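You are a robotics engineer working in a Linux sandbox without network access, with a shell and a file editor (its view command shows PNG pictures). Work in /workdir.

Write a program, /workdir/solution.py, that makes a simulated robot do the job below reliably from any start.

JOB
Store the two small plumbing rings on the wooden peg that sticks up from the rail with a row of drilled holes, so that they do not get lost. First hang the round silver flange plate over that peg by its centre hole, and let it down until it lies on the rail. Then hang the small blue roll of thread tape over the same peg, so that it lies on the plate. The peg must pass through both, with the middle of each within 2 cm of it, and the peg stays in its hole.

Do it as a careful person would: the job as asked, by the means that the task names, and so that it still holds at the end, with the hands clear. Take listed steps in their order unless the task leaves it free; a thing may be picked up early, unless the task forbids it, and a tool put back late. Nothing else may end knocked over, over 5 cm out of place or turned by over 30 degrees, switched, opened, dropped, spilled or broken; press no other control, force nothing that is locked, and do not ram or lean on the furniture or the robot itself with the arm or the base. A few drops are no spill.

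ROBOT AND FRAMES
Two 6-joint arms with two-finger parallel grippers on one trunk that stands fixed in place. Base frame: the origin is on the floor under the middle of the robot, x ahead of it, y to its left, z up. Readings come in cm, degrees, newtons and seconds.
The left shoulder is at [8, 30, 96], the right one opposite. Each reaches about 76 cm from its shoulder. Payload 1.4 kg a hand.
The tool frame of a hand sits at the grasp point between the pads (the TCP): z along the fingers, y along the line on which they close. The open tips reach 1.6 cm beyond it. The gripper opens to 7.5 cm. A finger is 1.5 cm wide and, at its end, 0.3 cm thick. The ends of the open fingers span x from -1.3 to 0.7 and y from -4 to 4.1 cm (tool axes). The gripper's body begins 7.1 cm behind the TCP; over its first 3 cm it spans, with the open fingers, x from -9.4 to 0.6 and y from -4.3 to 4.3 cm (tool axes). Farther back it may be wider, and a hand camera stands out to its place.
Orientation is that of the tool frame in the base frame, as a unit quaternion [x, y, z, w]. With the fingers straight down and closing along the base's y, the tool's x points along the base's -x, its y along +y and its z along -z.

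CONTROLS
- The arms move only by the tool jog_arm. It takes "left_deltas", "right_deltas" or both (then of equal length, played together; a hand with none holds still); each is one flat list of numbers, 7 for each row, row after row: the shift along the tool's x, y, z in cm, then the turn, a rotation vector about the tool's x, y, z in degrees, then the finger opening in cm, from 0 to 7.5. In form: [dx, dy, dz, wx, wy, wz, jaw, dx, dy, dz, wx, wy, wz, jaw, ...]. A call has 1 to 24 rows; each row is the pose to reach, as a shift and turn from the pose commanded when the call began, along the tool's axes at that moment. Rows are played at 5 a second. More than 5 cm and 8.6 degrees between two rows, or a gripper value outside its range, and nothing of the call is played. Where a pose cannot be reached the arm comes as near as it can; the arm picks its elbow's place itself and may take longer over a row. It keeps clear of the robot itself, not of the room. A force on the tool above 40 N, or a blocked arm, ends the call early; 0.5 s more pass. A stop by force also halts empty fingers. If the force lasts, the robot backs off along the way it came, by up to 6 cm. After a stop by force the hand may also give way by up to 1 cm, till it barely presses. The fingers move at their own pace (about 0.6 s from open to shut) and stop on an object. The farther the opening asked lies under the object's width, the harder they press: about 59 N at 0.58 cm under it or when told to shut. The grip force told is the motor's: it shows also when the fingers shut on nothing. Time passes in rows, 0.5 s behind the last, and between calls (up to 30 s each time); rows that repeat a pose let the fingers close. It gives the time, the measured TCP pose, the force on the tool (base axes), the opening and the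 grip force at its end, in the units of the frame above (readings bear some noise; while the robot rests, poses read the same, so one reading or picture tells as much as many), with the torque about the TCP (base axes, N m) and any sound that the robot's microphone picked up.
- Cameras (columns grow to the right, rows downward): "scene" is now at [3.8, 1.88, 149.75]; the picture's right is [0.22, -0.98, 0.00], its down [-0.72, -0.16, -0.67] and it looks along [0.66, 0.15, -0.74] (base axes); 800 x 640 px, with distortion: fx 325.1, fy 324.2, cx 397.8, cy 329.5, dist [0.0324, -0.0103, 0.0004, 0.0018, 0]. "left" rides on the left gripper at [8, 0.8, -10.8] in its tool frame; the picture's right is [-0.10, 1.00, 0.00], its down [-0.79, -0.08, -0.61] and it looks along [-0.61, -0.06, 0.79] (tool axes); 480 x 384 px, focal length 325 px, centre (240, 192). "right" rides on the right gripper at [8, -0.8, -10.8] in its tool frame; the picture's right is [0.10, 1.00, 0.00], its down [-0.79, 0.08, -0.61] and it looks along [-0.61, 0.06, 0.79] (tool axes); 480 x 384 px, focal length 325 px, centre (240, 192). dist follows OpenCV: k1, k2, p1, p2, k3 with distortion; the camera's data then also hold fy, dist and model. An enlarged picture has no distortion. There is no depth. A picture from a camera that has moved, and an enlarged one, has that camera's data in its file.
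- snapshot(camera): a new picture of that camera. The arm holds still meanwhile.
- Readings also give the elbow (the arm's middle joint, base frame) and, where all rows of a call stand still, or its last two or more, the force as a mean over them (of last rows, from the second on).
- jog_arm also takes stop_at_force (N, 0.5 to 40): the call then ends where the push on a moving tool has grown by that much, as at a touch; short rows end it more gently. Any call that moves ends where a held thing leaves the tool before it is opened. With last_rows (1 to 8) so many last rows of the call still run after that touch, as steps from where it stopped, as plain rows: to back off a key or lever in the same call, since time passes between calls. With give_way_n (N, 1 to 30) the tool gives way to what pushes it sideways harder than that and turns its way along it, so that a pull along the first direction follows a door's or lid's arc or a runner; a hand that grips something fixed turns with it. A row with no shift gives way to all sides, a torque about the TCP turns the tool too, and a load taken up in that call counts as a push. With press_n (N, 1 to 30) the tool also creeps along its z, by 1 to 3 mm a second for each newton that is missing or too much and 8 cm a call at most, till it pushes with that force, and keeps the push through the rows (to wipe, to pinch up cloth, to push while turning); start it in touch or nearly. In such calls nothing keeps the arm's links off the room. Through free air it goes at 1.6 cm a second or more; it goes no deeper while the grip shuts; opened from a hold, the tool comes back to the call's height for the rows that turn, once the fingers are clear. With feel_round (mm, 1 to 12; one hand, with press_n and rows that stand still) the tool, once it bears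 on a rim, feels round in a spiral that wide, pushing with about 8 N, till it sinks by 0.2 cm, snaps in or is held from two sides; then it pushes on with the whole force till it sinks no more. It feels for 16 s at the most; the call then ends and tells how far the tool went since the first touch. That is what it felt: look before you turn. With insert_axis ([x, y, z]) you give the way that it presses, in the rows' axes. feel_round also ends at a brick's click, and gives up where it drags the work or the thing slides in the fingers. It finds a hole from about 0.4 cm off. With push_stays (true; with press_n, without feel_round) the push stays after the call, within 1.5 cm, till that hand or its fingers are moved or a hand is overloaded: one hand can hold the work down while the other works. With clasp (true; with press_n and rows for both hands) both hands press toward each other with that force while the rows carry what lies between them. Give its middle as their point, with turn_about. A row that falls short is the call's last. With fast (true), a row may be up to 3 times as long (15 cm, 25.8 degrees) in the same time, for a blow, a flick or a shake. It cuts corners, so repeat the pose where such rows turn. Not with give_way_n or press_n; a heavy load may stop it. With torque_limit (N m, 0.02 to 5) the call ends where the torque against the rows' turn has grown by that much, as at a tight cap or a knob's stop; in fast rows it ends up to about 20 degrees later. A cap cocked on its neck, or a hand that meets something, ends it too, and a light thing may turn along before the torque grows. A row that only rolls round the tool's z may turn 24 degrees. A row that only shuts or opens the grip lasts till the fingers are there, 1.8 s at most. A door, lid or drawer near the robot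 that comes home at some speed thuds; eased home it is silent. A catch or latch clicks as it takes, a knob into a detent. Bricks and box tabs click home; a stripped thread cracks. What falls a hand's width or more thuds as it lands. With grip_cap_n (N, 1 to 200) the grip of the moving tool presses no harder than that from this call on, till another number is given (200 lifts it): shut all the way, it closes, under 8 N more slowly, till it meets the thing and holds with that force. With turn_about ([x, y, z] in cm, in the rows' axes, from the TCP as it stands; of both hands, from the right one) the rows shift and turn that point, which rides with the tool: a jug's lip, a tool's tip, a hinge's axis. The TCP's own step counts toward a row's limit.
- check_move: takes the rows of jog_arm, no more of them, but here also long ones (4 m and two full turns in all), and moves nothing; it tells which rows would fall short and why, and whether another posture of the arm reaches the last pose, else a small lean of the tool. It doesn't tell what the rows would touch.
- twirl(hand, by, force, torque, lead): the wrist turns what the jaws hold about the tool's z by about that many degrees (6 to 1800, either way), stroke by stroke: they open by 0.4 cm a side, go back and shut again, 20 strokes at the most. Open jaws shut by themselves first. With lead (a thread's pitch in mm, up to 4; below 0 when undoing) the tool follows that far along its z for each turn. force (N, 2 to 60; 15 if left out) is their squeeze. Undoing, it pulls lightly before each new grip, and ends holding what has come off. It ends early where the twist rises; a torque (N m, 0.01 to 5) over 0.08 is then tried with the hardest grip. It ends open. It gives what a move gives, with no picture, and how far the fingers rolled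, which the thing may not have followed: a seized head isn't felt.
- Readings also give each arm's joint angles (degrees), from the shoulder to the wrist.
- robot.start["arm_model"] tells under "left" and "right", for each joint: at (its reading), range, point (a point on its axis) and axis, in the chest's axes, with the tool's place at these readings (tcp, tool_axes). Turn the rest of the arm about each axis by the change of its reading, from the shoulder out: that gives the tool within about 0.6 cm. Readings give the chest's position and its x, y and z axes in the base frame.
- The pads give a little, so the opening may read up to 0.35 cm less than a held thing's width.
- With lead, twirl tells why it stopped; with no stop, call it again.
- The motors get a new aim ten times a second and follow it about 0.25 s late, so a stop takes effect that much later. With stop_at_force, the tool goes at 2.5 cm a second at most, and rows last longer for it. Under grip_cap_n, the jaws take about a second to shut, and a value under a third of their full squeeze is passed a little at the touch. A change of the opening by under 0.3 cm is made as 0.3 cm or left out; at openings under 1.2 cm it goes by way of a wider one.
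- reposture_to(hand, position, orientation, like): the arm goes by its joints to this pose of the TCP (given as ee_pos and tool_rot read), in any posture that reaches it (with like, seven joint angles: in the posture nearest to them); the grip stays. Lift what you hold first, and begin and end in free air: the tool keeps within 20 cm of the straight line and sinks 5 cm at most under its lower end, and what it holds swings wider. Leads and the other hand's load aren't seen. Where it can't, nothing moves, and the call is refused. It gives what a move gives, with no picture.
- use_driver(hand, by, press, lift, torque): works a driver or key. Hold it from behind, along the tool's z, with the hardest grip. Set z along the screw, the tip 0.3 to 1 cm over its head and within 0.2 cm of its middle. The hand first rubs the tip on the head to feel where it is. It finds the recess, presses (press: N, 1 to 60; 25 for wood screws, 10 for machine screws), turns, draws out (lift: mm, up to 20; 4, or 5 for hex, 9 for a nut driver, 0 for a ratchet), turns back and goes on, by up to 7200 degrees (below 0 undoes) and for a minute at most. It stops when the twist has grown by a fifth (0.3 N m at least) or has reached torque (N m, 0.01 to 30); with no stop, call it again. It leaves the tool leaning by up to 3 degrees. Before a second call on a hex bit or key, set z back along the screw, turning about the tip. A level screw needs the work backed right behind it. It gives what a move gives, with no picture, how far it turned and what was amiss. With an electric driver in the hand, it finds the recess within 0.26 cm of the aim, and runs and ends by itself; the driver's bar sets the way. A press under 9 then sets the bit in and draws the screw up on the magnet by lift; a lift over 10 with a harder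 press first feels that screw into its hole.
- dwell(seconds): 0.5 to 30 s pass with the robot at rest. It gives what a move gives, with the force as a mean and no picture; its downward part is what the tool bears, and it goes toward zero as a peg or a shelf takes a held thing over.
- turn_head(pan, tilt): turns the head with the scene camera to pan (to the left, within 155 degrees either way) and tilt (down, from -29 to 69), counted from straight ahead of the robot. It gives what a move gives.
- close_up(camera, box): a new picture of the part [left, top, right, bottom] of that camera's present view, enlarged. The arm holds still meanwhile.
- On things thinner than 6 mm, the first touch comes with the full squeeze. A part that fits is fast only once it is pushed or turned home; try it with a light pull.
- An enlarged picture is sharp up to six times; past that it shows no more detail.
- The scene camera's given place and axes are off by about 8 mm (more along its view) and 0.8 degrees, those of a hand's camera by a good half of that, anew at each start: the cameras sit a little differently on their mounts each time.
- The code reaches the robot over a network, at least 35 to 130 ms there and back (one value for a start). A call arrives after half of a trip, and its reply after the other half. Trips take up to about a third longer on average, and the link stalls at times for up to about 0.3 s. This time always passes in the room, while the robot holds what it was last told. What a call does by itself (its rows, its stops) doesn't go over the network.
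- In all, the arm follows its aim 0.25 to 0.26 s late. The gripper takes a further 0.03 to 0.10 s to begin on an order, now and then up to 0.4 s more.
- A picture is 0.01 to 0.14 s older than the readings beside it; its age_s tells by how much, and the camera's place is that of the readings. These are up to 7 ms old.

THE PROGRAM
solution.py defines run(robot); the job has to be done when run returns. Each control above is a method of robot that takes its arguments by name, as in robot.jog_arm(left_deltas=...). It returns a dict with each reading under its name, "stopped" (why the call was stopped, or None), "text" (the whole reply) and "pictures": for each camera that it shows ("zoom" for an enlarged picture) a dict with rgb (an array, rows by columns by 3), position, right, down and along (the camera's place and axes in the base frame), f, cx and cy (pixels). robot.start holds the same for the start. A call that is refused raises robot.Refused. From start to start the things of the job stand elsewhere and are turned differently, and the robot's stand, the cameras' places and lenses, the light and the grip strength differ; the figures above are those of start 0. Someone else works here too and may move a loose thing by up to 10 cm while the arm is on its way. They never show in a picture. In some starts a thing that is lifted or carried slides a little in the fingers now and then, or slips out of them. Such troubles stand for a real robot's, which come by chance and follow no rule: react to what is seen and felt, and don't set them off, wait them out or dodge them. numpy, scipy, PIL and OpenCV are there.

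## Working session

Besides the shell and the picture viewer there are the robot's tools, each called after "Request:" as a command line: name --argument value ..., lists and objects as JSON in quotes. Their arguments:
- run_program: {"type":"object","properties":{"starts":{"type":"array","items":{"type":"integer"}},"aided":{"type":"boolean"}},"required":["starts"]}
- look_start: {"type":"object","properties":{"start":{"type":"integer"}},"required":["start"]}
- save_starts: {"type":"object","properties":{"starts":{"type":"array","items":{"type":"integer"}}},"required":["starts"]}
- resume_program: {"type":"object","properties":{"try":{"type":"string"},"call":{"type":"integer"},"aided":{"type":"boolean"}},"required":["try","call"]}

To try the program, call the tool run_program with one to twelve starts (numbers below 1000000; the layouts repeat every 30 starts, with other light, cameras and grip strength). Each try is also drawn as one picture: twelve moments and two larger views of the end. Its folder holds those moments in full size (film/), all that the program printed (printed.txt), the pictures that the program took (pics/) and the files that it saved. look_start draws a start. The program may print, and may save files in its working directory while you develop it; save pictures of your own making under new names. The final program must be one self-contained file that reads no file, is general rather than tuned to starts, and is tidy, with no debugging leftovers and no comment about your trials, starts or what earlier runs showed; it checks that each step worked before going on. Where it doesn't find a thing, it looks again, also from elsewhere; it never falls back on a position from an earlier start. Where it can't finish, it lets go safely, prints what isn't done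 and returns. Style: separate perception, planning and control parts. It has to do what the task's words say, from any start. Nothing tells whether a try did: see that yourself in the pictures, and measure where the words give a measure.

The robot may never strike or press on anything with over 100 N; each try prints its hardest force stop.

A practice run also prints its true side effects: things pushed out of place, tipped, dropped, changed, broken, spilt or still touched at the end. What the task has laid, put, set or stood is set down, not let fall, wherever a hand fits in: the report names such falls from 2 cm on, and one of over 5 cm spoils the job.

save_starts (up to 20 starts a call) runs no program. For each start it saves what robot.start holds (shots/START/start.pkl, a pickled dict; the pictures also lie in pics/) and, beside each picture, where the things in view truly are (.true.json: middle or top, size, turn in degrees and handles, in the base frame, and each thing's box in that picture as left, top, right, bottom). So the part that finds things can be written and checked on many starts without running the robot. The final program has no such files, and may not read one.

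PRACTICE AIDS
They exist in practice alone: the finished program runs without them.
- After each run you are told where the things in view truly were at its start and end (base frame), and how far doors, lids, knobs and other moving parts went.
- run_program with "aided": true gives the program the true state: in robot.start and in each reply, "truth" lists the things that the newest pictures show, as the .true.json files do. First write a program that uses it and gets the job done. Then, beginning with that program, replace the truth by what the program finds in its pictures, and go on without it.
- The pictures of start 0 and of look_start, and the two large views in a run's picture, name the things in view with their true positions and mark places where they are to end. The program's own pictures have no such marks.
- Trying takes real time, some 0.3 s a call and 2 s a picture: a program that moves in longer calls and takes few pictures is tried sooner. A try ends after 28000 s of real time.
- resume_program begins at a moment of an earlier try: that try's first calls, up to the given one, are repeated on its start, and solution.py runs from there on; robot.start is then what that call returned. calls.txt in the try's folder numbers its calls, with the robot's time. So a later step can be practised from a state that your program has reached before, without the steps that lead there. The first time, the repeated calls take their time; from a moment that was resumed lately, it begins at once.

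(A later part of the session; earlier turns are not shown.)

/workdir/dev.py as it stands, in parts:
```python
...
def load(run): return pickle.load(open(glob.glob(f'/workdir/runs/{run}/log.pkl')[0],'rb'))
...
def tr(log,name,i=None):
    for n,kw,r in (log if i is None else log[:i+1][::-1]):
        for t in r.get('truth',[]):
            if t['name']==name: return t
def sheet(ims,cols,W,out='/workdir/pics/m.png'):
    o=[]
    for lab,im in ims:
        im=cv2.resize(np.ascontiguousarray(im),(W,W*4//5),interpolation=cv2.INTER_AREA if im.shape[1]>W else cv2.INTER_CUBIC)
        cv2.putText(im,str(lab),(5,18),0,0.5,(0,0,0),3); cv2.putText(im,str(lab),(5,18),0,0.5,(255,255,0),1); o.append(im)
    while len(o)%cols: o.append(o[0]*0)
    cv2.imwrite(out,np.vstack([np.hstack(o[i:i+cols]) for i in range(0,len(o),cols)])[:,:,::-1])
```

```bash
cd /workdir; cat src/p1*.py src/p2*.py src/p3*.py
```

```text
# --------------------------------------------------------------------------
# Geometry
# --------------------------------------------------------------------------

UP = np.array([0.0, 0.0, 1.0])


def unit(vectors):
    return vectors / np.maximum(np.linalg.norm(vectors, axis=-1, keepdims=True), 1e-9)


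def turn(rotation_vector):
    """Rotation matrix of a rotation vector given in degrees."""
    return Rotation.from_rotvec(rotation_vector, degrees=True).as_matrix()


def turn_vector(matrix):
    return Rotation.from_matrix(matrix).as_rotvec(degrees=True)


def turn_onto(source, target):
    """The smallest rotation that takes one unit vector onto another."""
    axis = np.cross(source, target)
    return turn(unit(axis) * np.degrees(np.arctan2(np.linalg.norm(axis), source @ target)))


class Pose:
    """A frame: its origin, and its axes as the columns of a matrix."""

    def __init__(self, origin, axes=None):
        self.origin = np.array(origin, float)
        self.axes = np.eye(3) if axes is None else np.array(axes, float)

    def __matmul__(self, other):
        return Pose(self.place(other.origin), self.axes @ other.axes)

    def place(self, points):
        return np.asarray(points) @ self.axes.T + self.origin

    def local(self, points):
        return (np.asarray(points) - self.origin) @ self.axes

    def inverse(self):
        return Pose(self.local(np.zeros(3)), self.axes.T)

    def shifted(self, shift):
        return Pose(self.origin + shift, self.axes)

    def moved(self, step):
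        """The frame after a shift (cm) and a turn about its origin (degrees)."""
        return Pose(self.origin + step[:3], turn(step[3:]) @ self.axes)

    def step_to(self, other):
        return np.r_[other.origin - self.origin, turn_vector(other.axes @ self.axes.T)]

    @property
    def lean(self):
        """Angle between the frame's z axis and the vertical."""
        return np.degrees(np.arccos(np.clip(self.axes[2, 2], -1, 1)))


def subdivide(start, poses, shift, angle):
    """A way from `start` through poses, in steps of at most that many cm and degrees."""
    way = []
    for last, pose in zip([start, *poses], poses):
        step = last.step_to(pose)
        count = int(np.ceil(max(np.linalg.norm(step[:3]) / shift, np.linalg.norm(step[3:]) / angle, 1)))
        way += [last.moved(step * (k + 1) / count) for k in range(count)]
    return way
# --------------------------------------------------------------------------
# Perception: shapes, each of which tells the edges that it shows to an eye
# --------------------------------------------------------------------------

def line_edge(start, end, spacing):
    start, end = np.array(start, float), np.array(end, float)
    count = max(2, round(np.linalg.norm(end - start) / spacing))
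    shares = (np.arange(count)[:, None] + 0.5) / count
    return start + shares * (end - start), np.tile(unit(end - start), (count, 1))


def circle_edge(centre, radius, count):
    angles = np.arange(count) * 2 * np.pi / count
    outward = np.column_stack([np.cos(angles), np.sin(angles), np.zeros(count)])
    return np.asarray(centre) + radius * outward, np.cross(UP, outward)


class Turned:
    """A convex body of revolution, given by (radius, height, sharp) corners from the bottom up."""

    def __init__(self, corners, spacing):
        self.corners = np.array([corner[:2] for corner in corners], float)
        self.sharp = [corner[2] for corner in corners]
        self.spacing = spacing
        self.radius, self.height = self.corners.max(axis=0)
        self.normals = unit(np.diff(self.corners, axis=0)[:, ::-1] * [1, -1])

    def edges(self, eye):
        return self._circles(eye) + self._flanks(eye)

    def _circles(self, eye):
        found = []
        for index, (radius, height) in enumerate(self.corners):
            count = max(20, round(2 * np.pi * radius / self.spacing))
            points, tangents = circle_edge(height * UP, radius, count)
            sight = unit(eye - points)
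            sight = np.column_stack([np.sum(sight * np.cross(tangents, UP), axis=1), sight[:, 2]])
            facing = sight @ self.normals[max(index - 1, 0):index + 1].T > 0
            shown = facing.any(axis=1) & (self.sharp[index] | ~facing.all(axis=1))
            found.append((points, tangents, shown))
        return found

    def _flanks(self, eye):
        found = []
        for low, high, normal in zip(self.corners, self.corners[1:], self.normals):
            if normal[0] < 0.05:
                continue
            cosine = (normal @ low - normal[1] * eye[2]) / (normal[0] * np.hypot(*eye[:2]) + 1e-9)
            for side in (-1, 1):
                angle = np.arctan2(eye[1], eye[0]) + side * np.arccos(np.clip(cosine, -1, 1))
                ends = [(r * np.cos(angle), r * np.sin(angle), z) for r, z in (low, high)]
                points, tangents = line_edge(*ends, self.spacing / 2)
                found.append((points, tangents, np.full(len(points), abs(cosine) < 1)))
        return found

    def corner_points(self):
        return np.vstack([circle_edge(z * UP, r, 16)[0] for r, z in self.corners])


class Rail:
    """The drilled rail, about the middle of its top, with its length along y."""

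    HALF_WIDTH, HALF_LENGTH, HEIGHT = 2.5, 10.98, 3.33
    HOLES, HOLE_RADIUS = (-7.5, -2.5, 2.5, 7.5), 0.52

    def __init__(self, peg_hole=None):
        self.peg_hole = peg_hole
        self.low = np.array([-self.HALF_WIDTH, -self.HALF_LENGTH, -self.HEIGHT])
        self.high = np.array([self.HALF_WIDTH, self.HALF_LENGTH, 0.0])

    @property
    def peg_foot(self):
        return np.array([0.0, self.peg_hole, 0.0])

    def edges(self, eye):
        found = []
        for axis in range(3):
            others = [k for k in range(3) if k != axis]
            for sides in ((0, 0), (0, 1), (1, 0), (1, 1)):
                start, end, shown = self.low.copy(), self.high.copy(), False
                for k, side in zip(others, sides):
                    start[k] = end[k] = (self.low, self.high)[side][k]
                    shown |= eye[k] > self.high[k] if side else eye[k] < self.low[k]
                points, tangents = line_edge(start, end, 0.4 if axis == 1 else 0.25)
                found.append((points, tangents, np.full(len(points), shown)))
        for hole in self.HOLES:
            points, tangents = circle_edge([0, hole, 0], self.HOLE_RADIUS, 24)
            found.append((points, tangents, np.full(len(points), hole != self.peg_hole)))
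        if self.peg_hole is not None:
            found += [(points + self.peg_foot, *rest) for points, *rest in PEG.edges(eye - self.peg_foot)]
        return found

    def corner_points(self):
        return np.array(np.meshgrid(*zip(self.low, self.high))).reshape(3, -1).T


class Fingers:
    """The outline that the two fingers show to the hand's camera, in the tool's frame."""

    OUTLINE = np.array([(0.59, 2.06, -4.32), (0.60, 0.73, -1.17), (0.65, 0.22, 1.48), (0.50, 0.01, 1.60),
                        (-0.51, 0.00, 1.58), (-1.78, 0.00, 0.19), (-4.48, 0.17, -2.87)])

    def __init__(self, opening):
        self.outlines = [(self.OUTLINE + [0, opening / 2, 0]) * [1, side, 1] for side in (-1, 1)]

    def edges(self, eye):
        lines = [line_edge(a, b, 0.15) for outline in self.outlines for a, b in zip(outline, outline[1:])]
        return [(points, tangents, np.ones(len(points), bool)) for points, tangents in lines]


FLANGE = Turned([(0.86, 0, True), (3.08, 0, True), (2.895, 0.515, True), (2.06, 0.74, False),
                 (1.2, 0.86, False), (0.865, 0.835, True)], 0.2)
TAPE = Turned([(1.08, 0, True), (1.23, 0, True), (2.69, 0, True), (2.69, 1.5, True),
               (1.23, 1.5, True), (1.08, 1.5, True)], 0.2)
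PEG = Turned([(0.48, 0, True), (0.48, 2.7, True), (0.395, 2.82, True), (0, 2.82, False)], 0.2)
# --------------------------------------------------------------------------
# Perception: finding a shape in a picture by its edges
# --------------------------------------------------------------------------

class View:
    """An undistorted picture and the pose of its camera (x right, y down, z ahead)."""

    WEAK_EDGE = 0.02

    def __init__(self, picture, camera):
        self.rgb, self.camera = picture["rgb"], camera
        self.focal = picture["f"]
        self.centre = np.array([picture["cx"], picture["cy"]], float) - 0.5
        self.size = np.array(self.rgb.shape[1::-1])
        self.free = np.ones(self.rgb.shape[:2], np.uint8)
        self.gradient = self._gradient(self.rgb.astype(np.float32), 1.0)

    @staticmethod
    def _gradient(image, blur):
        image = cv2.GaussianBlur(image, (0, 0), blur)
        level = cv2.GaussianBlur(image.mean(axis=2), (0, 0), 3 * blur)[..., None] + 40
        return [cv2.Sobel(image, cv2.CV_32F, *order, scale=1 / 8) / level for order in ((1, 0), (0, 1))]

    def project(self, points):
        local = self.camera.local(points)
        return self.centre + self.focal * local[..., :2] / np.maximum(local[..., 2:], 0.1)

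    def ray(self, pixels):
        """Directions through pixels, scaled to a depth of one."""
        flat = (np.asarray(pixels) - self.centre) / self.focal
        return np.concatenate([flat, np.ones_like(flat[..., :1])], axis=-1) @ self.camera.axes.T

    def depth(self, points):
        return self.camera.local(points)[..., 2]

    def from_above(self, middle, half_size, pixels_per_cm):
        """The picture as the same camera would take it looking straight down, round a point."""
        camera = Pose(self.camera.origin, [[0, -1, 0], [-1, 0, 0], [0, 0, -1]])
        offset, size = camera.local(middle), (2 * pixels_per_cm * np.array(half_size[::-1])).astype(int)
        cx, cy = size / 2 - pixels_per_cm * offset[:2]
        picture = {"rgb": np.zeros((size[1], size[0], 3), np.uint8), "f": pixels_per_cm * offset[2], "cx": cx, "cy": cy}
        cells = np.dstack(np.meshgrid(np.arange(size[0]), np.arange(size[1])))
        source = self.project(camera.origin + 100 * View(picture, camera).ray(cells)).astype(np.float32)
        picture["rgb"] = cv2.remap(self.rgb, source, None, cv2.INTER_LINEAR, borderMode=cv2.BORDER_REPLICATE)
        view = View(picture, camera)
        view.free = cv2.remap(self.free, source, None, cv2.INTER_NEAREST)
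        return view

    def colours(self, points):
        columns, rows = np.clip(self.project(points), 0, self.size - 1).round().astype(int).T
        return self.rgb[rows, columns].astype(float)

    def cover(self, points, margin=3):
        """Leave out the part of the picture that the hull of these points hides."""
        hull = cv2.convexHull(np.clip(self.project(points), -5000, 5000).round().astype(np.int32))
        cv2.fillConvexPoly(self.free, hull, 0)
        cv2.polylines(self.free, [hull], True, 0, 2 * margin)

    def shows(self, pixels):
        inside = np.all((pixels >= 2) & (pixels <= self.size - 3), axis=1)
        columns, rows = np.clip(pixels, 0, self.size - 1).round().astype(int).T
        return inside & (self.free[rows, columns] > 0)

    def trace(self, shape, pose):
        """The shape's edge points, with their pixels and their normals in the picture."""
        parts = shape.edges(pose.local(self.camera.origin))
        points, tangents, shown = (np.concatenate(column) for column in zip(*parts))
        points, tangents = pose.place(points[shown]), tangents[shown] @ pose.axes.T
        pixels = self.project(points)
        normals = unit(self.project(points + 0.01 * tangents) - pixels)[:, ::-1] * [1, -1]
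        return points, pixels, normals

    def edges_across(self, pixels, normals, reach):
        """Offsets and strengths (0 to 1) of the edges that lie across each normal."""
        steps = np.arange(-reach - 1, reach + 2, dtype=float)
        grid = (pixels[:, None] + steps[:, None] * normals[:, None]).astype(np.float32)
        gx, gy = (cv2.remap(g, grid, None, cv2.INTER_LINEAR) for g in self.gradient)
        nx, ny = normals[:, 0, None, None], normals[:, 1, None, None]
        across = np.linalg.norm(gx * nx + gy * ny, axis=2)
        along = np.linalg.norm(gy * nx - gx * ny, axis=2)[:, 1:-1]
        before, here, after = across[:, :-2], across[:, 1:-1], across[:, 2:]
        peak = (here >= before) & (here > after)
        offsets = steps[1:-1] + peak * 0.5 * (after - before) / np.maximum(2 * here - before - after, 1e-9)
        strength = np.maximum(here - along, 0) ** 2 * peak
        return offsets, strength / (strength + self.WEAK_EDGE ** 2)

    def direction_field(self, shrink):
        """A small picture of the edges, as doubled-angle vectors of saturated length."""
        small = cv2.resize(self.rgb.astype(np.float32), None, fx=1 / shrink, fy=1 / shrink,
                           interpolation=cv2.INTER_AREA)
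        gx, gy = self._gradient(small, 0.7)
        field = np.dstack([np.sum(gx * gx - gy * gy, axis=2), np.sum(2 * gx * gy, axis=2)])
        field /= np.linalg.norm(field, axis=2, keepdims=True) + (3 * self.WEAK_EDGE) ** 2
        field *= cv2.resize(self.free, field.shape[1::-1], interpolation=cv2.INTER_NEAREST)[..., None]
        return cv2.GaussianBlur(field, (0, 0), 0.7)


class Fit:
    """A pose of a shape, and the share of its edges that the pictures bear out."""

    def __init__(self, pose, support, points):
        self.pose, self.support, self.points = pose, support, points

    def merit(self):
        return self.support * self.points / (self.points + 40)


def refine(shape, view, pose, expected, spread, blurs=(3, 2, 1.5, 1, 1)):
    """Pull a pose onto the picture's edges; `spread` is how far it may lie from `expected`."""
    stiffness = np.diag(1.0 / np.asarray(spread, float) ** 2)
    for blur in blurs:
        points, pixels, normals = view.trace(shape, pose)
        seen = view.shows(pixels) & (view.depth(points) > 3)
        if seen.sum() < 12:
            return Fit(pose, 0.0, 0)
        points, pixels, normals = points[seen], pixels[seen], normals[seen]
        pull = np.column_stack([normals * view.focal, -np.sum(normals * (pixels - view.centre), axis=1)])
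        pull = (pull / view.depth(points)[:, None]) @ view.camera.axes.T
        slopes = np.hstack([pull, np.radians(np.cross(points - pose.origin, pull))])
        offsets, strengths = view.edges_across(pixels, normals, int(3 * blur) + 1)
        step, away = np.zeros(6), expected.step_to(pose)
        for _ in range(5):
            match = strengths * np.exp(-0.5 * ((offsets - (slopes @ step)[:, None]) / blur) ** 2)
            mass = match.sum(axis=1)
            target = np.sum(match * offsets, axis=1) / (mass + 1e-9)
            weighted = slopes.T * (mass / (mass + 0.3) / (2 * blur) ** 2)
            step = np.linalg.solve(weighted @ slopes + stiffness, weighted @ target - stiffness @ away)
        pose = pose.moved(step)
    return Fit(pose, match.max(axis=1).mean(), len(points))


def sweep(shape, view, guesses, reach, shrink):
    """Slide each guess across the picture by up to `reach` cm; give the placings, best first."""
    field = view.direction_field(shrink)
    placings = []
    for guess in guesses:
        _, pixels, normals = view.trace(shape, guess)
        depth, anchor = view.depth(guess.origin), view.project(guess.origin)
        span = int(np.ceil(reach * view.focal / depth / shrink))
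        cells = ((pixels + 0.5) / shrink - 0.5).round().astype(int)
        useful = np.all((cells > -span) & (cells < view.size / shrink + span), axis=1)
        if useful.sum() < 12:
            continue
        cells, normals = cells[useful], normals[useful]
        doubled = np.column_stack([normals[:, 0] ** 2 - normals[:, 1] ** 2, 2 * normals.prod(axis=1)])
        low, high = cells.min(axis=0), cells.max(axis=0) + 1
        stencil = np.zeros((*(high - low)[::-1], 2), np.float32)
        rarity = 1.3 - doubled @ doubled.mean(axis=0)
        stencil[cells[:, 1] - low[1], cells[:, 0] - low[0]] = doubled * rarity[:, None]
        window = cv2.warpAffine(field, np.float32([[1, 0, span - low[0]], [0, 1, span - low[1]]]),
                                tuple(int(n) for n in high - low + 2 * span), flags=cv2.INTER_NEAREST)
        scores = cv2.matchTemplate(window, stencil, cv2.TM_CCORR) / np.linalg.norm(stencil, axis=2).sum()
        for _ in range(2):
            _, score, _, best = cv2.minMaxLoc(scores)
            cv2.circle(scores, best, 4, -1, -1)
            pixel = anchor + (np.array(best) - span) * shrink
            placings.append((score, Pose(view.camera.origin + depth * view.ray(pixel), guess.axes)))
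    return [pose for _, pose in sorted(placings, key=lambda placing: -placing[0])]


def distinct(view, poses, apart, count):
    """The first poses of a list, but no more than three on the same spot of the picture."""
    chosen, pixels = [], []
    for pose in poses:
        pixel = view.project(pose.origin)
        if sum(np.linalg.norm(other - pixel) < apart for other in pixels) < 3:
            chosen.append(pose)
            pixels.append(pixel)
            if len(chosen) == count:
                break
    return chosen


def locate(shape, view, expected, spread, grain=0.14, guesses=100, finalists=10):
    """The best fit of a shape within about twice `spread` (3 shifts, 3 turns) of where it is expected."""
    spread = np.asarray(spread, float)
    sight = unit(expected.origin - view.camera.origin)
    samples = 4 * qmc.Halton(4, scramble=False).random(guesses + 1)[1:] - 2
    poses = [expected.moved(np.r_[sight * np.linalg.norm(sight * spread[:3]) * sample[0], sample[1:] * spread[3:]])
             for sample in samples]
    shrink = max(1, round(grain * view.focal / max(view.depth(expected.origin), 5)))
    starts = distinct(view, sweep(shape, view, poses, 2.2 * spread[:3].max(), shrink), 3 * shrink, finalists)
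    blurs = np.geomspace(max(shrink, 2), 1, 7)
    best = max((refine(shape, view, start, expected, spread, blurs) for start in [expected] + starts), key=Fit.merit)
    again = [refine(shape, view, best.pose, expected, spread, blurs[skip:]) for skip in (0, 3)]
    return max([best] + again, key=Fit.merit)
```

```bash
cd /workdir; cat src/p4*.py; cat dev.py lib.py; head -50 runs/023_start34/dbg.txt | cut -c1-220
```

```text
# --------------------------------------------------------------------------
# Perception: the things of the job
# --------------------------------------------------------------------------

class Ring:
    """One of the two rings, and the height over the rail at which it is to lie."""

    def __init__(self, name, shape, blue, seat):
        self.name, self.shape, self.blue, self.seat = name, shape, blue, seat
        self.width = 2 * shape.radius

    def hull(self, pose):
        return pose.place(self.shape.corner_points())


PLATE = Ring("flange plate", FLANGE, blue=False, seat=0.0)
ROLL = Ring("roll of tape", TAPE, blue=True, seat=FLANGE.height)
RINGS = (PLATE, ROLL)

WORK_AREA = (np.array([63.0, 8.0, 90.0]), (20, 36))


def camera_pose(picture):
    axes = np.column_stack([picture["right"], picture["down"], picture["along"]])
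    return Pose(picture["position"], Rotation.from_matrix(axes).as_matrix())


def find_fingers(view, opening):
    """Where the tool's frame lies in a view whose camera pose is given in that frame."""
    fit = locate(Fingers(opening), view, Pose(np.zeros(3)), [0.7, 0.7, 0.8, 0.4, 0.4, 0.4], 0.12, 40, 6)
    return fit.pose if fit.support > 0.75 else None


def looks_blue(view, shape, pose):
    points = np.vstack([circle_edge(z * UP, 0.7 * shape.radius, 24)[0] for z in (0, shape.height)])
    red, _, blue = view.colours(pose.place(points)).T
    return np.mean(blue > 1.5 * red + 10) > 0.45


def is_ring(view, ring, fit):
    return fit.support > 0.5 and fit.points > 50 and looks_blue(view, ring.shape, fit.pose) == ring.blue


def find_ring(view, ring, expected, shift, lean):
    """A ring's pose within some cm and degrees of the expected one, or None."""
    wide = shift > 0.7 or lean > 2.5
    fit = locate(ring.shape, view, expected, [shift] * 3 + [lean, lean, 0.1],
                 guesses=100 if wide else 25, finalists=12 if wide else 4)
    return fit.pose if is_ring(view, ring, fit) else None


def find_rail(view, rail, expected, shift, lean):
    """The rail's pose within some cm and degrees of the expected one, or None."""
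    wide = shift > 0.7
    fit = locate(rail, view, expected, [shift] * 3 + [lean, lean, 2 * lean], 0.16,
                 guesses=150 if wide else 25, finalists=15 if wide else 4)
    return fit.pose if fit.support > 0.55 and fit.points > 100 else None


def open_holes(view, pose):
    """Those of the rail's holes that look dark."""
    def brightness(hole, radius):
        return view.colours(pose.place(circle_edge([0, hole, 0], radius, 12)[0])).mean()
    return [hole for hole in Rail.HOLES if brightness(hole, 0.2) < 0.72 * brightness(hole, 1.3)]


def search_bench(shape, view, middle, half_size, orientations, tile, count, lean):
    """Fits of a shape anywhere round `middle` at about that height, best first."""
    above = view.from_above(middle, half_size, 10)
    xs, ys = (np.linspace(-half, half, 2 * int(np.ceil(2 * half / tile)) + 1)[1::2] for half in half_size)
    guesses = [Pose(middle + [x, y, 0], axes) for x in xs for y in ys for axes in orientations]
    starts = distinct(above, sweep(shape, above, guesses, tile / 2 + 1, 2), 10, count)
    fits = [refine(shape, view, start, start, [3, 3, 2, lean, lean, 4]) for start in starts]
    return sorted(fits, key=Fit.merit, reverse=True)


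def search_ring(view, ring, bench_height, closer=None):
    """The pose of a ring anywhere on the bench or the rail, lying or leaning; or None.

    `closer` gives an enlarged view round a point, in which a find is checked.
    """
    middle, half_size = WORK_AREA
    leaning = [turn(heading * UP) @ turn([lean, 0, 0]) for heading in range(0, 360, 45) for lean in (18, 36)]
    for height, orientations in ((0, [np.eye(3)]), (Rail.HEIGHT, [np.eye(3)]), (1.5, leaning)):
        plane = np.r_[middle[:2], bench_height + height]
        fits = search_bench(ring.shape, view, plane, half_size, orientations, 12, 48, 1.5 if height != 1.5 else 8)
        for fit in [fit for fit in fits if is_ring(view, ring, fit)][:2]:
            if closer is None:
                return fit.pose
            close = closer(fit.pose.origin, 15)
            fit = refine(ring.shape, close, fit.pose, fit.pose, [2, 2, 2, 5, 5, 0.1], (4, 3, 2, 1.5, 1, 1))
            if is_ring(close, ring, fit):
                return fit.pose
    return None


def search_rail(view, closer, known=None):
    """The rail with its peg, and its pose; or None. `known` is such a pair, for when rings hide the peg."""
    middle, half_size = WORK_AREA
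    headings = [turn(angle * UP) for angle in range(-90, 90, 3)]
    fits = search_bench(Rail(), view, middle + Rail.HEIGHT * UP, half_size, headings, 24, 24, 1.5)
    fits = [fit for fit in fits if fit.support > 0.45 and len(open_holes(view, fit.pose)) >= 2]
    for fit in fits[:2]:
        close = closer(fit.pose.origin, 17)
        pose = refine(Rail(), close, fit.pose, fit.pose, [1, 1, 1, 1, 1, 1]).pose
        if known:
            return Rail(known[0].peg_hole * np.sign(known[1].axes[:, 1] @ pose.axes[:, 1])), pose
        pegs = [refine(PEG, close, foot, foot, [0.05] * 3 + [1] * 3, (2, 1.5, 1.5))
                for foot in (pose @ Pose([0, hole, 0]) for hole in Rail.HOLES)]
        best = int(np.argmax([peg.support for peg in pegs]))
        if pegs[best].support > 0.4:
            return Rail(Rail.HOLES[best]), pose
    return None


class Head:
    """The scene camera."""

    def __init__(self, robot):
        self.robot = robot
        self.picture = robot.start["pictures"]["scene"]

    def face(self, point, pan_offset):
        sight = point - self.picture["position"]
        self.robot.turn_head(pan=float(np.degrees(np.arctan2(sight[1], sight[0])) + pan_offset),
                             tilt=float(np.degrees(np.arctan2(-sight[2], np.hypot(*sight[:2])))))
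        self.picture = self.robot.snapshot(camera="scene")["pictures"]["scene"]

    def look(self, point, half_width):
        """An enlarged picture of `half_width` cm to either side of a point."""
        whole = View(self.picture, camera_pose(self.picture))
        half = np.minimum(whole.focal * half_width / whole.depth(point) * np.array([1, 0.8]), whole.size / 2)
        middle = np.clip(whole.project(point), half, whole.size - half)
        box = [float(n) for n in np.r_[middle - half, middle + half]]
        picture = self.robot.close_up(camera="scene", box=box)["pictures"]["zoom"]
        return View(picture, camera_pose(picture))
import pickle,glob,cv2,numpy as np
def load(run): return pickle.load(open(glob.glob(f'/workdir/runs/{run}/log.pkl')[0],'rb'))
def pics(log):
    for i,(n,kw,r) in enumerate(log):
        for c,p in r.get('pictures',{}).items():
            yield i,kw.get('tag','start'),kw.get('camera',c),c,p,r
def tr(log,name,i=None):
    for n,kw,r in (log if i is None else log[:i+1][::-1]):
        for t in r.get('truth',[]):
            if t['name']==name: return t
def sheet(ims,cols,W,out='/workdir/pics/m.png'):
    o=[]
    for lab,im in ims:
        im=cv2.resize(np.ascontiguousarray(im),(W,W*4//5),interpolation=cv2.INTER_AREA if im.shape[1]>W else cv2.INTER_CUBIC)
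        cv2.putText(im,str(lab),(5,18),0,0.5,(0,0,0),3); cv2.putText(im,str(lab),(5,18),0,0.5,(255,255,0),1); o.append(im)
    while len(o)%cols: o.append(o[0]*0)
    cv2.imwrite(out,np.vstack([np.hstack(o[i:i+cols]) for i in range(0,len(o),cols)])[:,:,::-1])
import numpy as np, pickle
from scipy.spatial.transform import Rotation as Rot
from scipy.optimize import least_squares
BASE=np.array([6.,30.])
def tool_rot(az,tilt,roll=0):
    a,t=np.radians([az,tilt])
    z=np.array([np.sin(t)*np.cos(a),np.sin(t)*np.sin(a),-np.cos(t)])
    y=np.array([-np.sin(a),np.cos(a),0])
    return np.column_stack([np.cross(y,z),y,z])@Rot.from_euler('z',roll,degrees=True).as_matrix()
def azim(p): return np.degrees(np.arctan2(p[1]-BASE[1],p[0]-BASE[0]))
class Kin:
    def __init__(s,start,hand='left'):
        m=start['arm_model'][hand]; s.at=np.array(m['at']); s.pt=np.array(m['point'])+start['chest position']; s.ax=np.array(m['axis'])
        s.tcp=np.array(m['tcp'])+start['chest position']; s.R=np.array(m['tool_axes']).T; s.rng=np.array(m['range'])
    def fk(s,q):
        p=s.tcp.copy(); R=s.R.copy()
        for i in range(6,-1,-1):
            if i==2: continue
            r=Rot.from_rotvec(s.ax[i]/np.linalg.norm(s.ax[i])*np.radians(q[i]-s.at[i])).as_matrix()
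            p=s.pt[i]+r@(p-s.pt[i]); R=r@R
        return p,R
    def ik(s,p,R,q0=None):
        idx=[0,1,3,4,5,6]
        def f(x):
            q=np.zeros(7); q[idx]=x; pp,RR=s.fk(q)
            return np.r_[pp-p,Rot.from_matrix(RR@R.T).as_rotvec()*20]
        q0=s.at if q0 is None else q0
        lo=s.rng[idx,0].copy(); lo[2]=14
        r=least_squares(f,np.array(q0)[idx],bounds=(lo,s.rng[idx,1]))
        q=np.zeros(7); q[idx]=r.x
        return q,np.linalg.norm(r.fun)
def px(p,X):
    d=np.array(X)-p['position']; z=d@p['along']
    return np.array([p['cx']+p['f']*(d@p['right'])/z, p['cy']+p['f']*(d@p['down'])/z])
class Arm:
    def __init__(s,robot,hand='left'):
        s.robot=robot; s.hand=hand; s.r=robot.start; s.jaw=7.5; s.log=[]
        s.cp,s.cR=s.p.copy(),s.R.copy()
    @property
    def p(s): return np.array(s.r[s.hand+'_ee_pos'])
    @property
    def R(s): return Rot.from_quat(s.r[s.hand+'_tool_rot']).as_matrix()
    def cmd(s,p,R=None,jaw=None,step=3.,hold=0,**kw):
        R=s.cR if R is None else R
        jaw=s.jaw if jaw is None else jaw
        d=s.cR.T@(np.array(p)-s.cp); w=np.degrees(Rot.from_matrix(s.cR.T@R).as_rotvec())
        n=max(1,int(np.ceil(max(np.linalg.norm(d)/step,np.linalg.norm(w)/6))))
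        rows=[np.r_[d*k/n,w*k/n,jaw] for k in range(1,n+1)]
        rows+=[rows[-1]]*hold
        s.r=s.robot.jog_arm(**{s.hand+'_deltas':[float(v) for v in np.concatenate(rows)]},**kw)
        s.cp,s.cR,s.jaw=np.array(p,float),R,jaw
        s.show()
        return s.r
    def show(s):
        r=s.r;h=s.hand
        print('t',r['time'],'cmd',s.cp.round(2),'err',(s.p-s.cp).round(2),'rot',np.degrees(Rot.from_matrix(s.cR.T@s.R).as_rotvec()).round(1),'F',r[h+'_wrist_force'],'T',r[h+'_ft_torque'],'jaw',r[h+'_opening'],r[h+'_gripper_force'],'q',r[h+'_joint angles'],r['stopped'] or '')
    def go(s,p,R=None,**kw):
        R=s.R if R is None else R
        return s.cmd(s.cp+np.array(p)-s.p,R@s.R.T@s.cR,**kw)
def truth(r,n):
    for t in r['truth']:
        if t['name']==n: return t
def zoom_at(robot,cam,pic,X,w):
    u,v=px(pic,X); H,W=pic['rgb'].shape[:2]
    u=np.clip(u,w,W-w); v=np.clip(v,.8*w,H-.8*w)
    return robot.close_up(camera=cam,box=[float(u-w),float(v-w*.8),float(u+w),float(v+w*.8)])
NAMES=['pipe flange','thread tape','joining peg','dowelled rail']
class Rec:
    """Wraps the robot: keeps every reply."""
    def __init__(s,robot):
        s._r=robot; s.start=robot.start; s.Refused=robot.Refused; s.log=[('start',{},s._strip(robot.start))]; s.tag=''
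    def _strip(s,r):
        d={k:v for k,v in r.items() if k not in('text',)}
        if 'truth' in d: d['truth']=[t for t in d['truth'] if t['name'] in NAMES]
        return d
    def __getattr__(s,n):
        f=getattr(s._r,n)
        def g(**kw):
            r=f(**kw); s.log.append((n,dict(kw,tag=s.tag),s._strip(r))); return r
        return g
    def save(s): pickle.dump(s.log,open('log.pkl','wb'))
survey [(array([55. , -0.4, 90.1]), 0), (array([50.4, 11.4, 90.5]), 0)] [55.0, 0.0, 90.5] [50.7, 11.8, 90.7]
seize roll 15 6 [0.03 0.08 0.43] [ 0.02 -0.    0.34] l t32 tr[40. -0.] op5.31 15.1N el100
put [54.   7.6 90.2] l t42 tr[41. -0.] op6.91 0.1N el85 [55.0, 0.0, 90.5] [54.1, 7.8, 90.7]
seize flan 7 4 [ 0.01 -0.04  0.23] FAIL l t62 tr[39.  0.] op7.49 0.1N el61
seize flan 7 5 [0.04 0.02 0.48] FAIL l t83 tr[36.  0.] op7.49 0.0N el60
seize flan 7 5 [ 0.08 -0.07  0.17] FAIL l t103 tr[37.  0.] op7.46 0.1N el61
seize flan 7 5 [0.07 0.   0.19] FAIL l t124 tr[37. -0.] op7.49 0.0N el62
seize flan 7 6 [ 0.05 -0.06  0.2 ] FAIL l t145 tr[37. -0.] op7.49 0.1N el64
SETBACK the flange plate does not stay in the fingers l t145 tr[37. -0.] op7.49 0.1N el64 [53.9, 0.0, 90.5] [54.1, 7.8, 90.7]
survey [(array([53.9, -0.4, 90.1]), 0), (array([53.7,  7.4, 90.6]), 0)] [53.9, 0.0, 90.5] [54.1, 7.8, 90.7]
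SETBACK the roll of tape is not where it was l t176 tr[42. -0.] op6.88 0.1N el89 [53.9, 0.0, 90.5] [54.1, 7.8, 90.7]
survey [(array([53.9, -0.3, 90.1]), 0), (array([53.7,  7.5, 90.6]), 0)] [53.9, 0.0, 90.5] [54.1, 7.8, 90.7]
seize roll 15 5 [0.05 0.11 0.79] [-0.   0.   0.6] l t211 tr[41. -0.] op5.25 13.4N el85
put [56.9  7.7 90.2] l t220 tr[41.  0.] op6.85 0.0N el78 [53.9, 0.0, 90.5] [56.8, 8.0, 90.7]
seize flan 7 4 [ 0.   -0.04  0.23] [-0.06  0.01  0.26] l t240 tr[37.  0.] op6.05 5.7N el57
put [57.   7.6 91.9] l t250 tr[38. -0.] op7.49 0.1N el61 [56.6, 7.7, 92.0] [56.8, 8.0, 90.7]
seize flan 25 6 [-0.13 -0.02 -0.48] [-0.16 -0.03 -0.63] l t270 tr[41.  0.] op6.05 21.1N el76
  both [-7.16  1.06  4.46] true [-7.5   0.9   4.37] 0 lean 1 sup 0.76 l t273 tr[41. -0.] op6.05 20.8N el77
  both [-0.28 -0.36  5.44] true [-0.5  -0.3   5.47] 2 lean 1 sup 0.75 l t277 tr[43.  0.] op6.05 20.9N el44
  both [-0.03 -0.06  4.44] true [-0.3   0.1   4.47] 0 lean 0 sup 0.73 l t279 tr[42.  0.] op6.05 21.4N el42
  both [ 0.06 -0.    2.48] true [-0.2   0.1   2.57] 1 lean 1 sup 0.66 l t281 tr[41.  0.] op6.05 21.5N el46
  both [-0.02  0.12  0.81] true [-0.2   0.2   0.87] 0 lean 0 sup 0.64 l t283 tr[42.  0.] op6.05 20.7N el54
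inspect [('flan', array([ 0.05,  0.12, -0.09]))] 0.67
SETBACK the roll of tape is not to be seen between the fingers l t309 tr[41. -0.] op5.22 15.0N el77 [64.7, 18.7, 93.9] [56.5, 7.9, 92.1]1
put [57.1  7.8 90.3] l t318 tr[42. -0.] op6.82 0.0N el76 [64.7, 18.7, 93.9] [56.9, 7.8, 90.7]
inspect [('flan', array([ 0.07,  0.1 , -0.09]))] 0.68
survey [(array([65.1, 18.2, 93.5]), 1), (array([56.5,  7.4, 90.5]), 0)] [64.7, 18.7, 93.9] [56.9, 7.8, 90.7]
SETBACK the roll of tape is not where it was l t346 tr[42.  0.] op6.91 0.2N el80 [64.7, 18.7, 93.9] [56.9, 7.8, 90.7]
inspect [('flan', array([ 0.17,  0.03, -0.15]))] 0.68
survey [(array([65.3, 18.2, 93.4]), 1), (array([56.5,  7.4, 90.6]), 0)] [64.7, 18.7, 93.9] [56.9, 7.8, 90.7]
SETBACK the roll of tape is not where it was l t374 tr[42. -0.] op6.91 0.1N el80 [64.7, 18.7, 93.9] [56.9, 7.8, 90.7]
inspect [('flan', array([ 0.08,  0.1 , -0.1 ]))] 0.68
survey [(array([65.1, 18.2, 93.5]), 1), (array([56.5,  7.4, 90.6]), 0)] [64.7, 18.7, 93.9] [56.9, 7.8, 90.7]
SETBACK the roll of tape is not where it was l t403 tr[42. -0.] op6.91 0.0N el81 [64.7, 18.7, 93.9] [56.9, 7.8, 90.7]
inspect [('flan', array([ 0.04,  0.09, -0.08]))] 0.66
survey [(array([65.1, 18.3, 93.5]), 1), (array([56.6,  7.4, 90.5]), 0)] [64.7, 18.7, 93.9] [56.9, 7.8, 90.7]
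SETBACK the roll of tape is not where it was l t430 tr[42. -0.] op6.91 0.0N el80 [64.7, 18.7, 93.9] [56.9, 7.8, 90.7]
inspect [('flan', array([ 0.05,  0.11, -0.07]))] 0.68
survey [(array([65.1, 18.2, 93.5]), 0), (array([56.5,  7.4, 90.6]), 0)] [64.7, 18.7, 93.9] [56.9, 7.8, 90.7]
seize roll 15 5 [-0.06  0.03  0.54] [ 0.06 -0.01  0.47] l t462 tr[41. -0.] op5.22 9.7N el76
  both [-7.49  1.14  4.07] true [-7.7   0.9   3.95] 1 lean 2 sup 0.75 l t465 tr[41. -0.] op5.22 10.0N el76
  both [-0.24 -0.36  5.5 ] true [-0.4  -0.3   5.45] 1 lean 1 sup 0.72 l t469 tr[43. -0.] op5.22 10.3N el37
  both [-0.03 -0.16  4.36] true [-0.1  -0.1   4.35] 0 lean 0 sup 0.74 l t471 tr[42. -0.] op5.22 10.8N el37
  both [-0.07  0.05  1.78] true [-0.2   0.1   1.75] 2 lean 2 sup 0.68 l t473 tr[40. -0.] op5.22 10.4N el41
SETBACK the roll of tape is not to be seen between the fingers l t475 tr[43. -0.] op5.22 10.4N el52 [64.7, 18.7, 93.8] [65.0, 18.5, 95.1]1
inspect [('roll', array([ 0.28, -0.  ,  0.88]))] 0.67
survey [(array([65.3, 18.1, 94.5]), 1), (array([62.6,  7.6, 89.6]), 45)] [64.7, 18.7, 93.8] [65.0, 18.6, 95.0]
END l t498 tr[24. -0.] op7.49 0.1N el94 [64.7, 18.7, 93.8] [65.0, 18.6, 95.0]
```

```bash
cd /workdir; cat > t15.py <<'E'
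from dev import *
import sys
log=load(sys.argv[1]); t0,t1=float(sys.argv[2]),float(sys.argv[3])
for i,(n,kw,r) in enumerate(log):
    if 'time' in r and t0<=r['time']<=t1:
        h='left' if 'left_deltas' in kw else 'right' if 'right_deltas' in kw else None
        if h:
            d=np.array(kw[h+'_deltas']).reshape(-1,7)
            print(i,round(r['time'],1),h[0],len(d),'jaw %.2f'%d[-1,6],kw.get('grip_cap_n',''),'pos',r[h+'_ee_pos'],'op',r[h+'_opening'],r[h+'_gripper_force'],'F',r[h+'_wrist_force'],r['stopped'] or '',tr(log,'pipe flange',i)['centre'])
E
python t15.py 023_start34 55 105; python t15.py 023_start34 233 245; python - <<'E'
import sys; sys.path.insert(0,'/workdir')
from dev import *
log=load('023_start34')
ims=[];t=0
for i,(n,kw,r) in enumerate(log):
    t=r.get('time',t)
    if n=='snapshot' and (170<t<177 or 300<t<310 or 340<t<347 or 474<t<476): ims.append((f'{i} {t:.0f}',r['pictures']['left']['rgb']))
print(len(ims)); sheet(ims[-12:],4,400)
E
```

```text
41 55.6 l 6 jaw 7.50  pos [54.8, -0.08, 92.1] op 7.49 0.1 F [3.4, -2.3, 5.0]  [55.0, 0.0, 90.5]
42 57.0 l 3 jaw 6.61 200 pos [54.81, -0.08, 92.1] op 6.62 1.5 F [3.5, -2.5, 5.2]  [55.0, 0.0, 90.5]
43 58.6 l 3 jaw 4.96 7 pos [54.83, -0.08, 92.1] op 6.05 6.5 F [-2.3, 1.7, 1.6]  [54.9, -0.1, 90.5]
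44 60.3 l 16 jaw 4.96  pos [55.15, -0.08, 92.7] op 5.22 0.2 F [-6.2, 3.8, -1.5] stopped in row 5 (left hand): the held thing left the tool; the commanded pose is now the measured one [54.7, 0.1, 90.5]
45 61.7 l 3 jaw 7.50 200 pos [55.07, -0.14, 92.75] op 7.49 0.1 F [-1.1, 0.0, 0.2]  [54.7, 0.1, 90.5]
46 62.9 l 3 jaw 7.50 200 pos [55.07, -0.14, 92.75] op 7.49 0.0 F [-0.9, 0.0, -0.4]  [54.7, 0.1, 90.5]
47 64.5 l 5 jaw 7.50  pos [52.79, 1.31, 95.79] op 7.49 0.0 F [5.2, -3.6, 1.6]  [54.7, 0.1, 90.5]
49 67.6 l 9 jaw 7.50  pos [54.39, 0.22, 95.49] op 7.49 0.1 F [-6.3, 2.5, -2.5]  [54.7, 0.1, 90.5]
51 69.5 l 5 jaw 7.50  pos [54.75, 0.17, 94.53] op 7.49 0.0 F [-6.1, 4.2, -0.8]  [54.7, 0.1, 90.5]
53 71.6 l 6 jaw 7.50  pos [54.71, 0.23, 93.14] op 7.49 0.1 F [0.6, -1.2, 0.6]  [54.7, 0.1, 90.5]
55 73.5 l 5 jaw 7.50  pos [54.79, 0.2, 92.43] op 7.49 0.1 F [2.3, -1.7, 1.8]  [54.7, 0.1, 90.5]
57 75.7 l 7 jaw 7.50  pos [54.73, 0.3, 92.09] op 7.49 0.0 F [3.2, -2.8, 5.6]  [54.7, 0.1, 90.5]
58 77.2 l 3 jaw 6.61 200 pos [54.76, 0.32, 92.09] op 6.59 0.0 F [4.2, -2.4, 5.0]  [54.7, 0.1, 90.5]
59 79.2 l 3 jaw 4.96 7 pos [54.82, 0.26, 92.11] op 6.02 6.3 F [2.7, -1.5, 4.3]  [54.9, 0.1, 90.5]
60 81.7 l 16 jaw 4.96  pos [54.49, 0.52, 92.76] op 5.12 0.0 F [1.3, -0.3, 0.9] stopped in row 7 (left hand): the held thing left the tool; the commanded pose is now the measured one [54.7, 0.2, 90.5]
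61 83.1 l 3 jaw 7.50 200 pos [54.47, 0.51, 92.67] op 7.49 0.0 F [-0.2, -0.6, -0.5]  [54.7, 0.2, 90.5]
62 84.3 l 3 jaw 7.50 200 pos [54.47, 0.52, 92.67] op 7.49 0.1 F [-1.4, -0.4, -0.4]  [54.7, 0.2, 90.5]
63 85.9 l 5 jaw 7.50  pos [52.95, 1.69, 95.75] op 7.49 0.0 F [5.6, -4.0, 1.4]  [54.7, 0.2, 90.5]
65 89.0 l 9 jaw 7.50  pos [54.55, 0.61, 95.52] op 7.49 0.1 F [-6.5, 3.1, -2.5]  [54.7, 0.2, 90.5]
67 90.8 l 5 jaw 7.50  pos [54.66, 0.39, 94.66] op 7.49 0.0 F [-6.6, 5.1, -1.8]  [54.7, 0.2, 90.5]
69 92.9 l 6 jaw 7.50  pos [54.81, 0.09, 93.27] op 7.49 0.1 F [1.6, 1.0, 1.0]  [54.7, 0.2, 90.5]
71 94.8 l 5 jaw 7.50  pos [54.54, -0.01, 92.17] op 7.49 0.1 F [4.6, -1.7, 3.9]  [54.7, 0.2, 90.5]
73 96.8 l 6 jaw 7.50  pos [54.47, 0.1, 92.15] op 7.49 0.1 F [3.6, -2.3, 5.2]  [54.7, 0.2, 90.5]
74 98.0 l 3 jaw 6.61 200 pos [54.37, -0.05, 92.11] op 6.59 0.1 F [5.0, -3.0, 3.5]  [54.6, 0.1, 90.5]
75 99.6 l 3 jaw 4.96 7 pos [54.37, -0.08, 92.14] op 5.98 5.2 F [-0.2, 0.4, 3.7]  [54.5, -0.1, 90.5]
76 102.0 l 16 jaw 4.96  pos [54.16, 0.2, 92.78] op 5.06 0.0 F [0.6, 0.3, 0.2] stopped in row 7 (left hand): the held thing left the tool; the commanded pose is now the measured one [54.4, 0.1, 90.5]
77 103.3 l 3 jaw 7.50 200 pos [54.17, 0.22, 92.77] op 7.46 0.1 F [0.0, 1.1, 0.0]  [54.4, 0.1, 90.5]
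78 104.6 l 3 jaw 7.50 200 pos [54.17, 0.22, 92.77] op 7.46 0.2 F [-0.1, -0.2, -0.9]  [54.4, 0.1, 90.5]
172 233.4 l 6 jaw 7.50  pos [53.66, -0.13, 92.11] op 7.49 0.1 F [3.7, -3.0, 4.9]  [53.9, 0.0, 90.5]
173 234.8 l 3 jaw 6.61 200 pos [53.7, -0.08, 92.11] op 6.62 0.9 F [3.5, -2.3, 4.7]  [53.9, 0.0, 90.5]
174 236.4 l 3 jaw 4.96 7 pos [53.69, -0.09, 92.1] op 6.05 6.0 F [1.4, -0.4, 2.4]  [54.0, 0.1, 90.5]
175 240.2 l 16 jaw 4.96  pos [53.79, -0.07, 95.0] op 6.05 5.7 F [-5.8, 3.4, -2.9]  [53.9, 0.0, 93.3]
177 243.6 l 13 jaw 4.96  pos [56.25, 7.9, 94.82] op 6.05 6.0 F [6.5, -3.6, 1.6]  [56.2, 7.8, 93.1]
12
```

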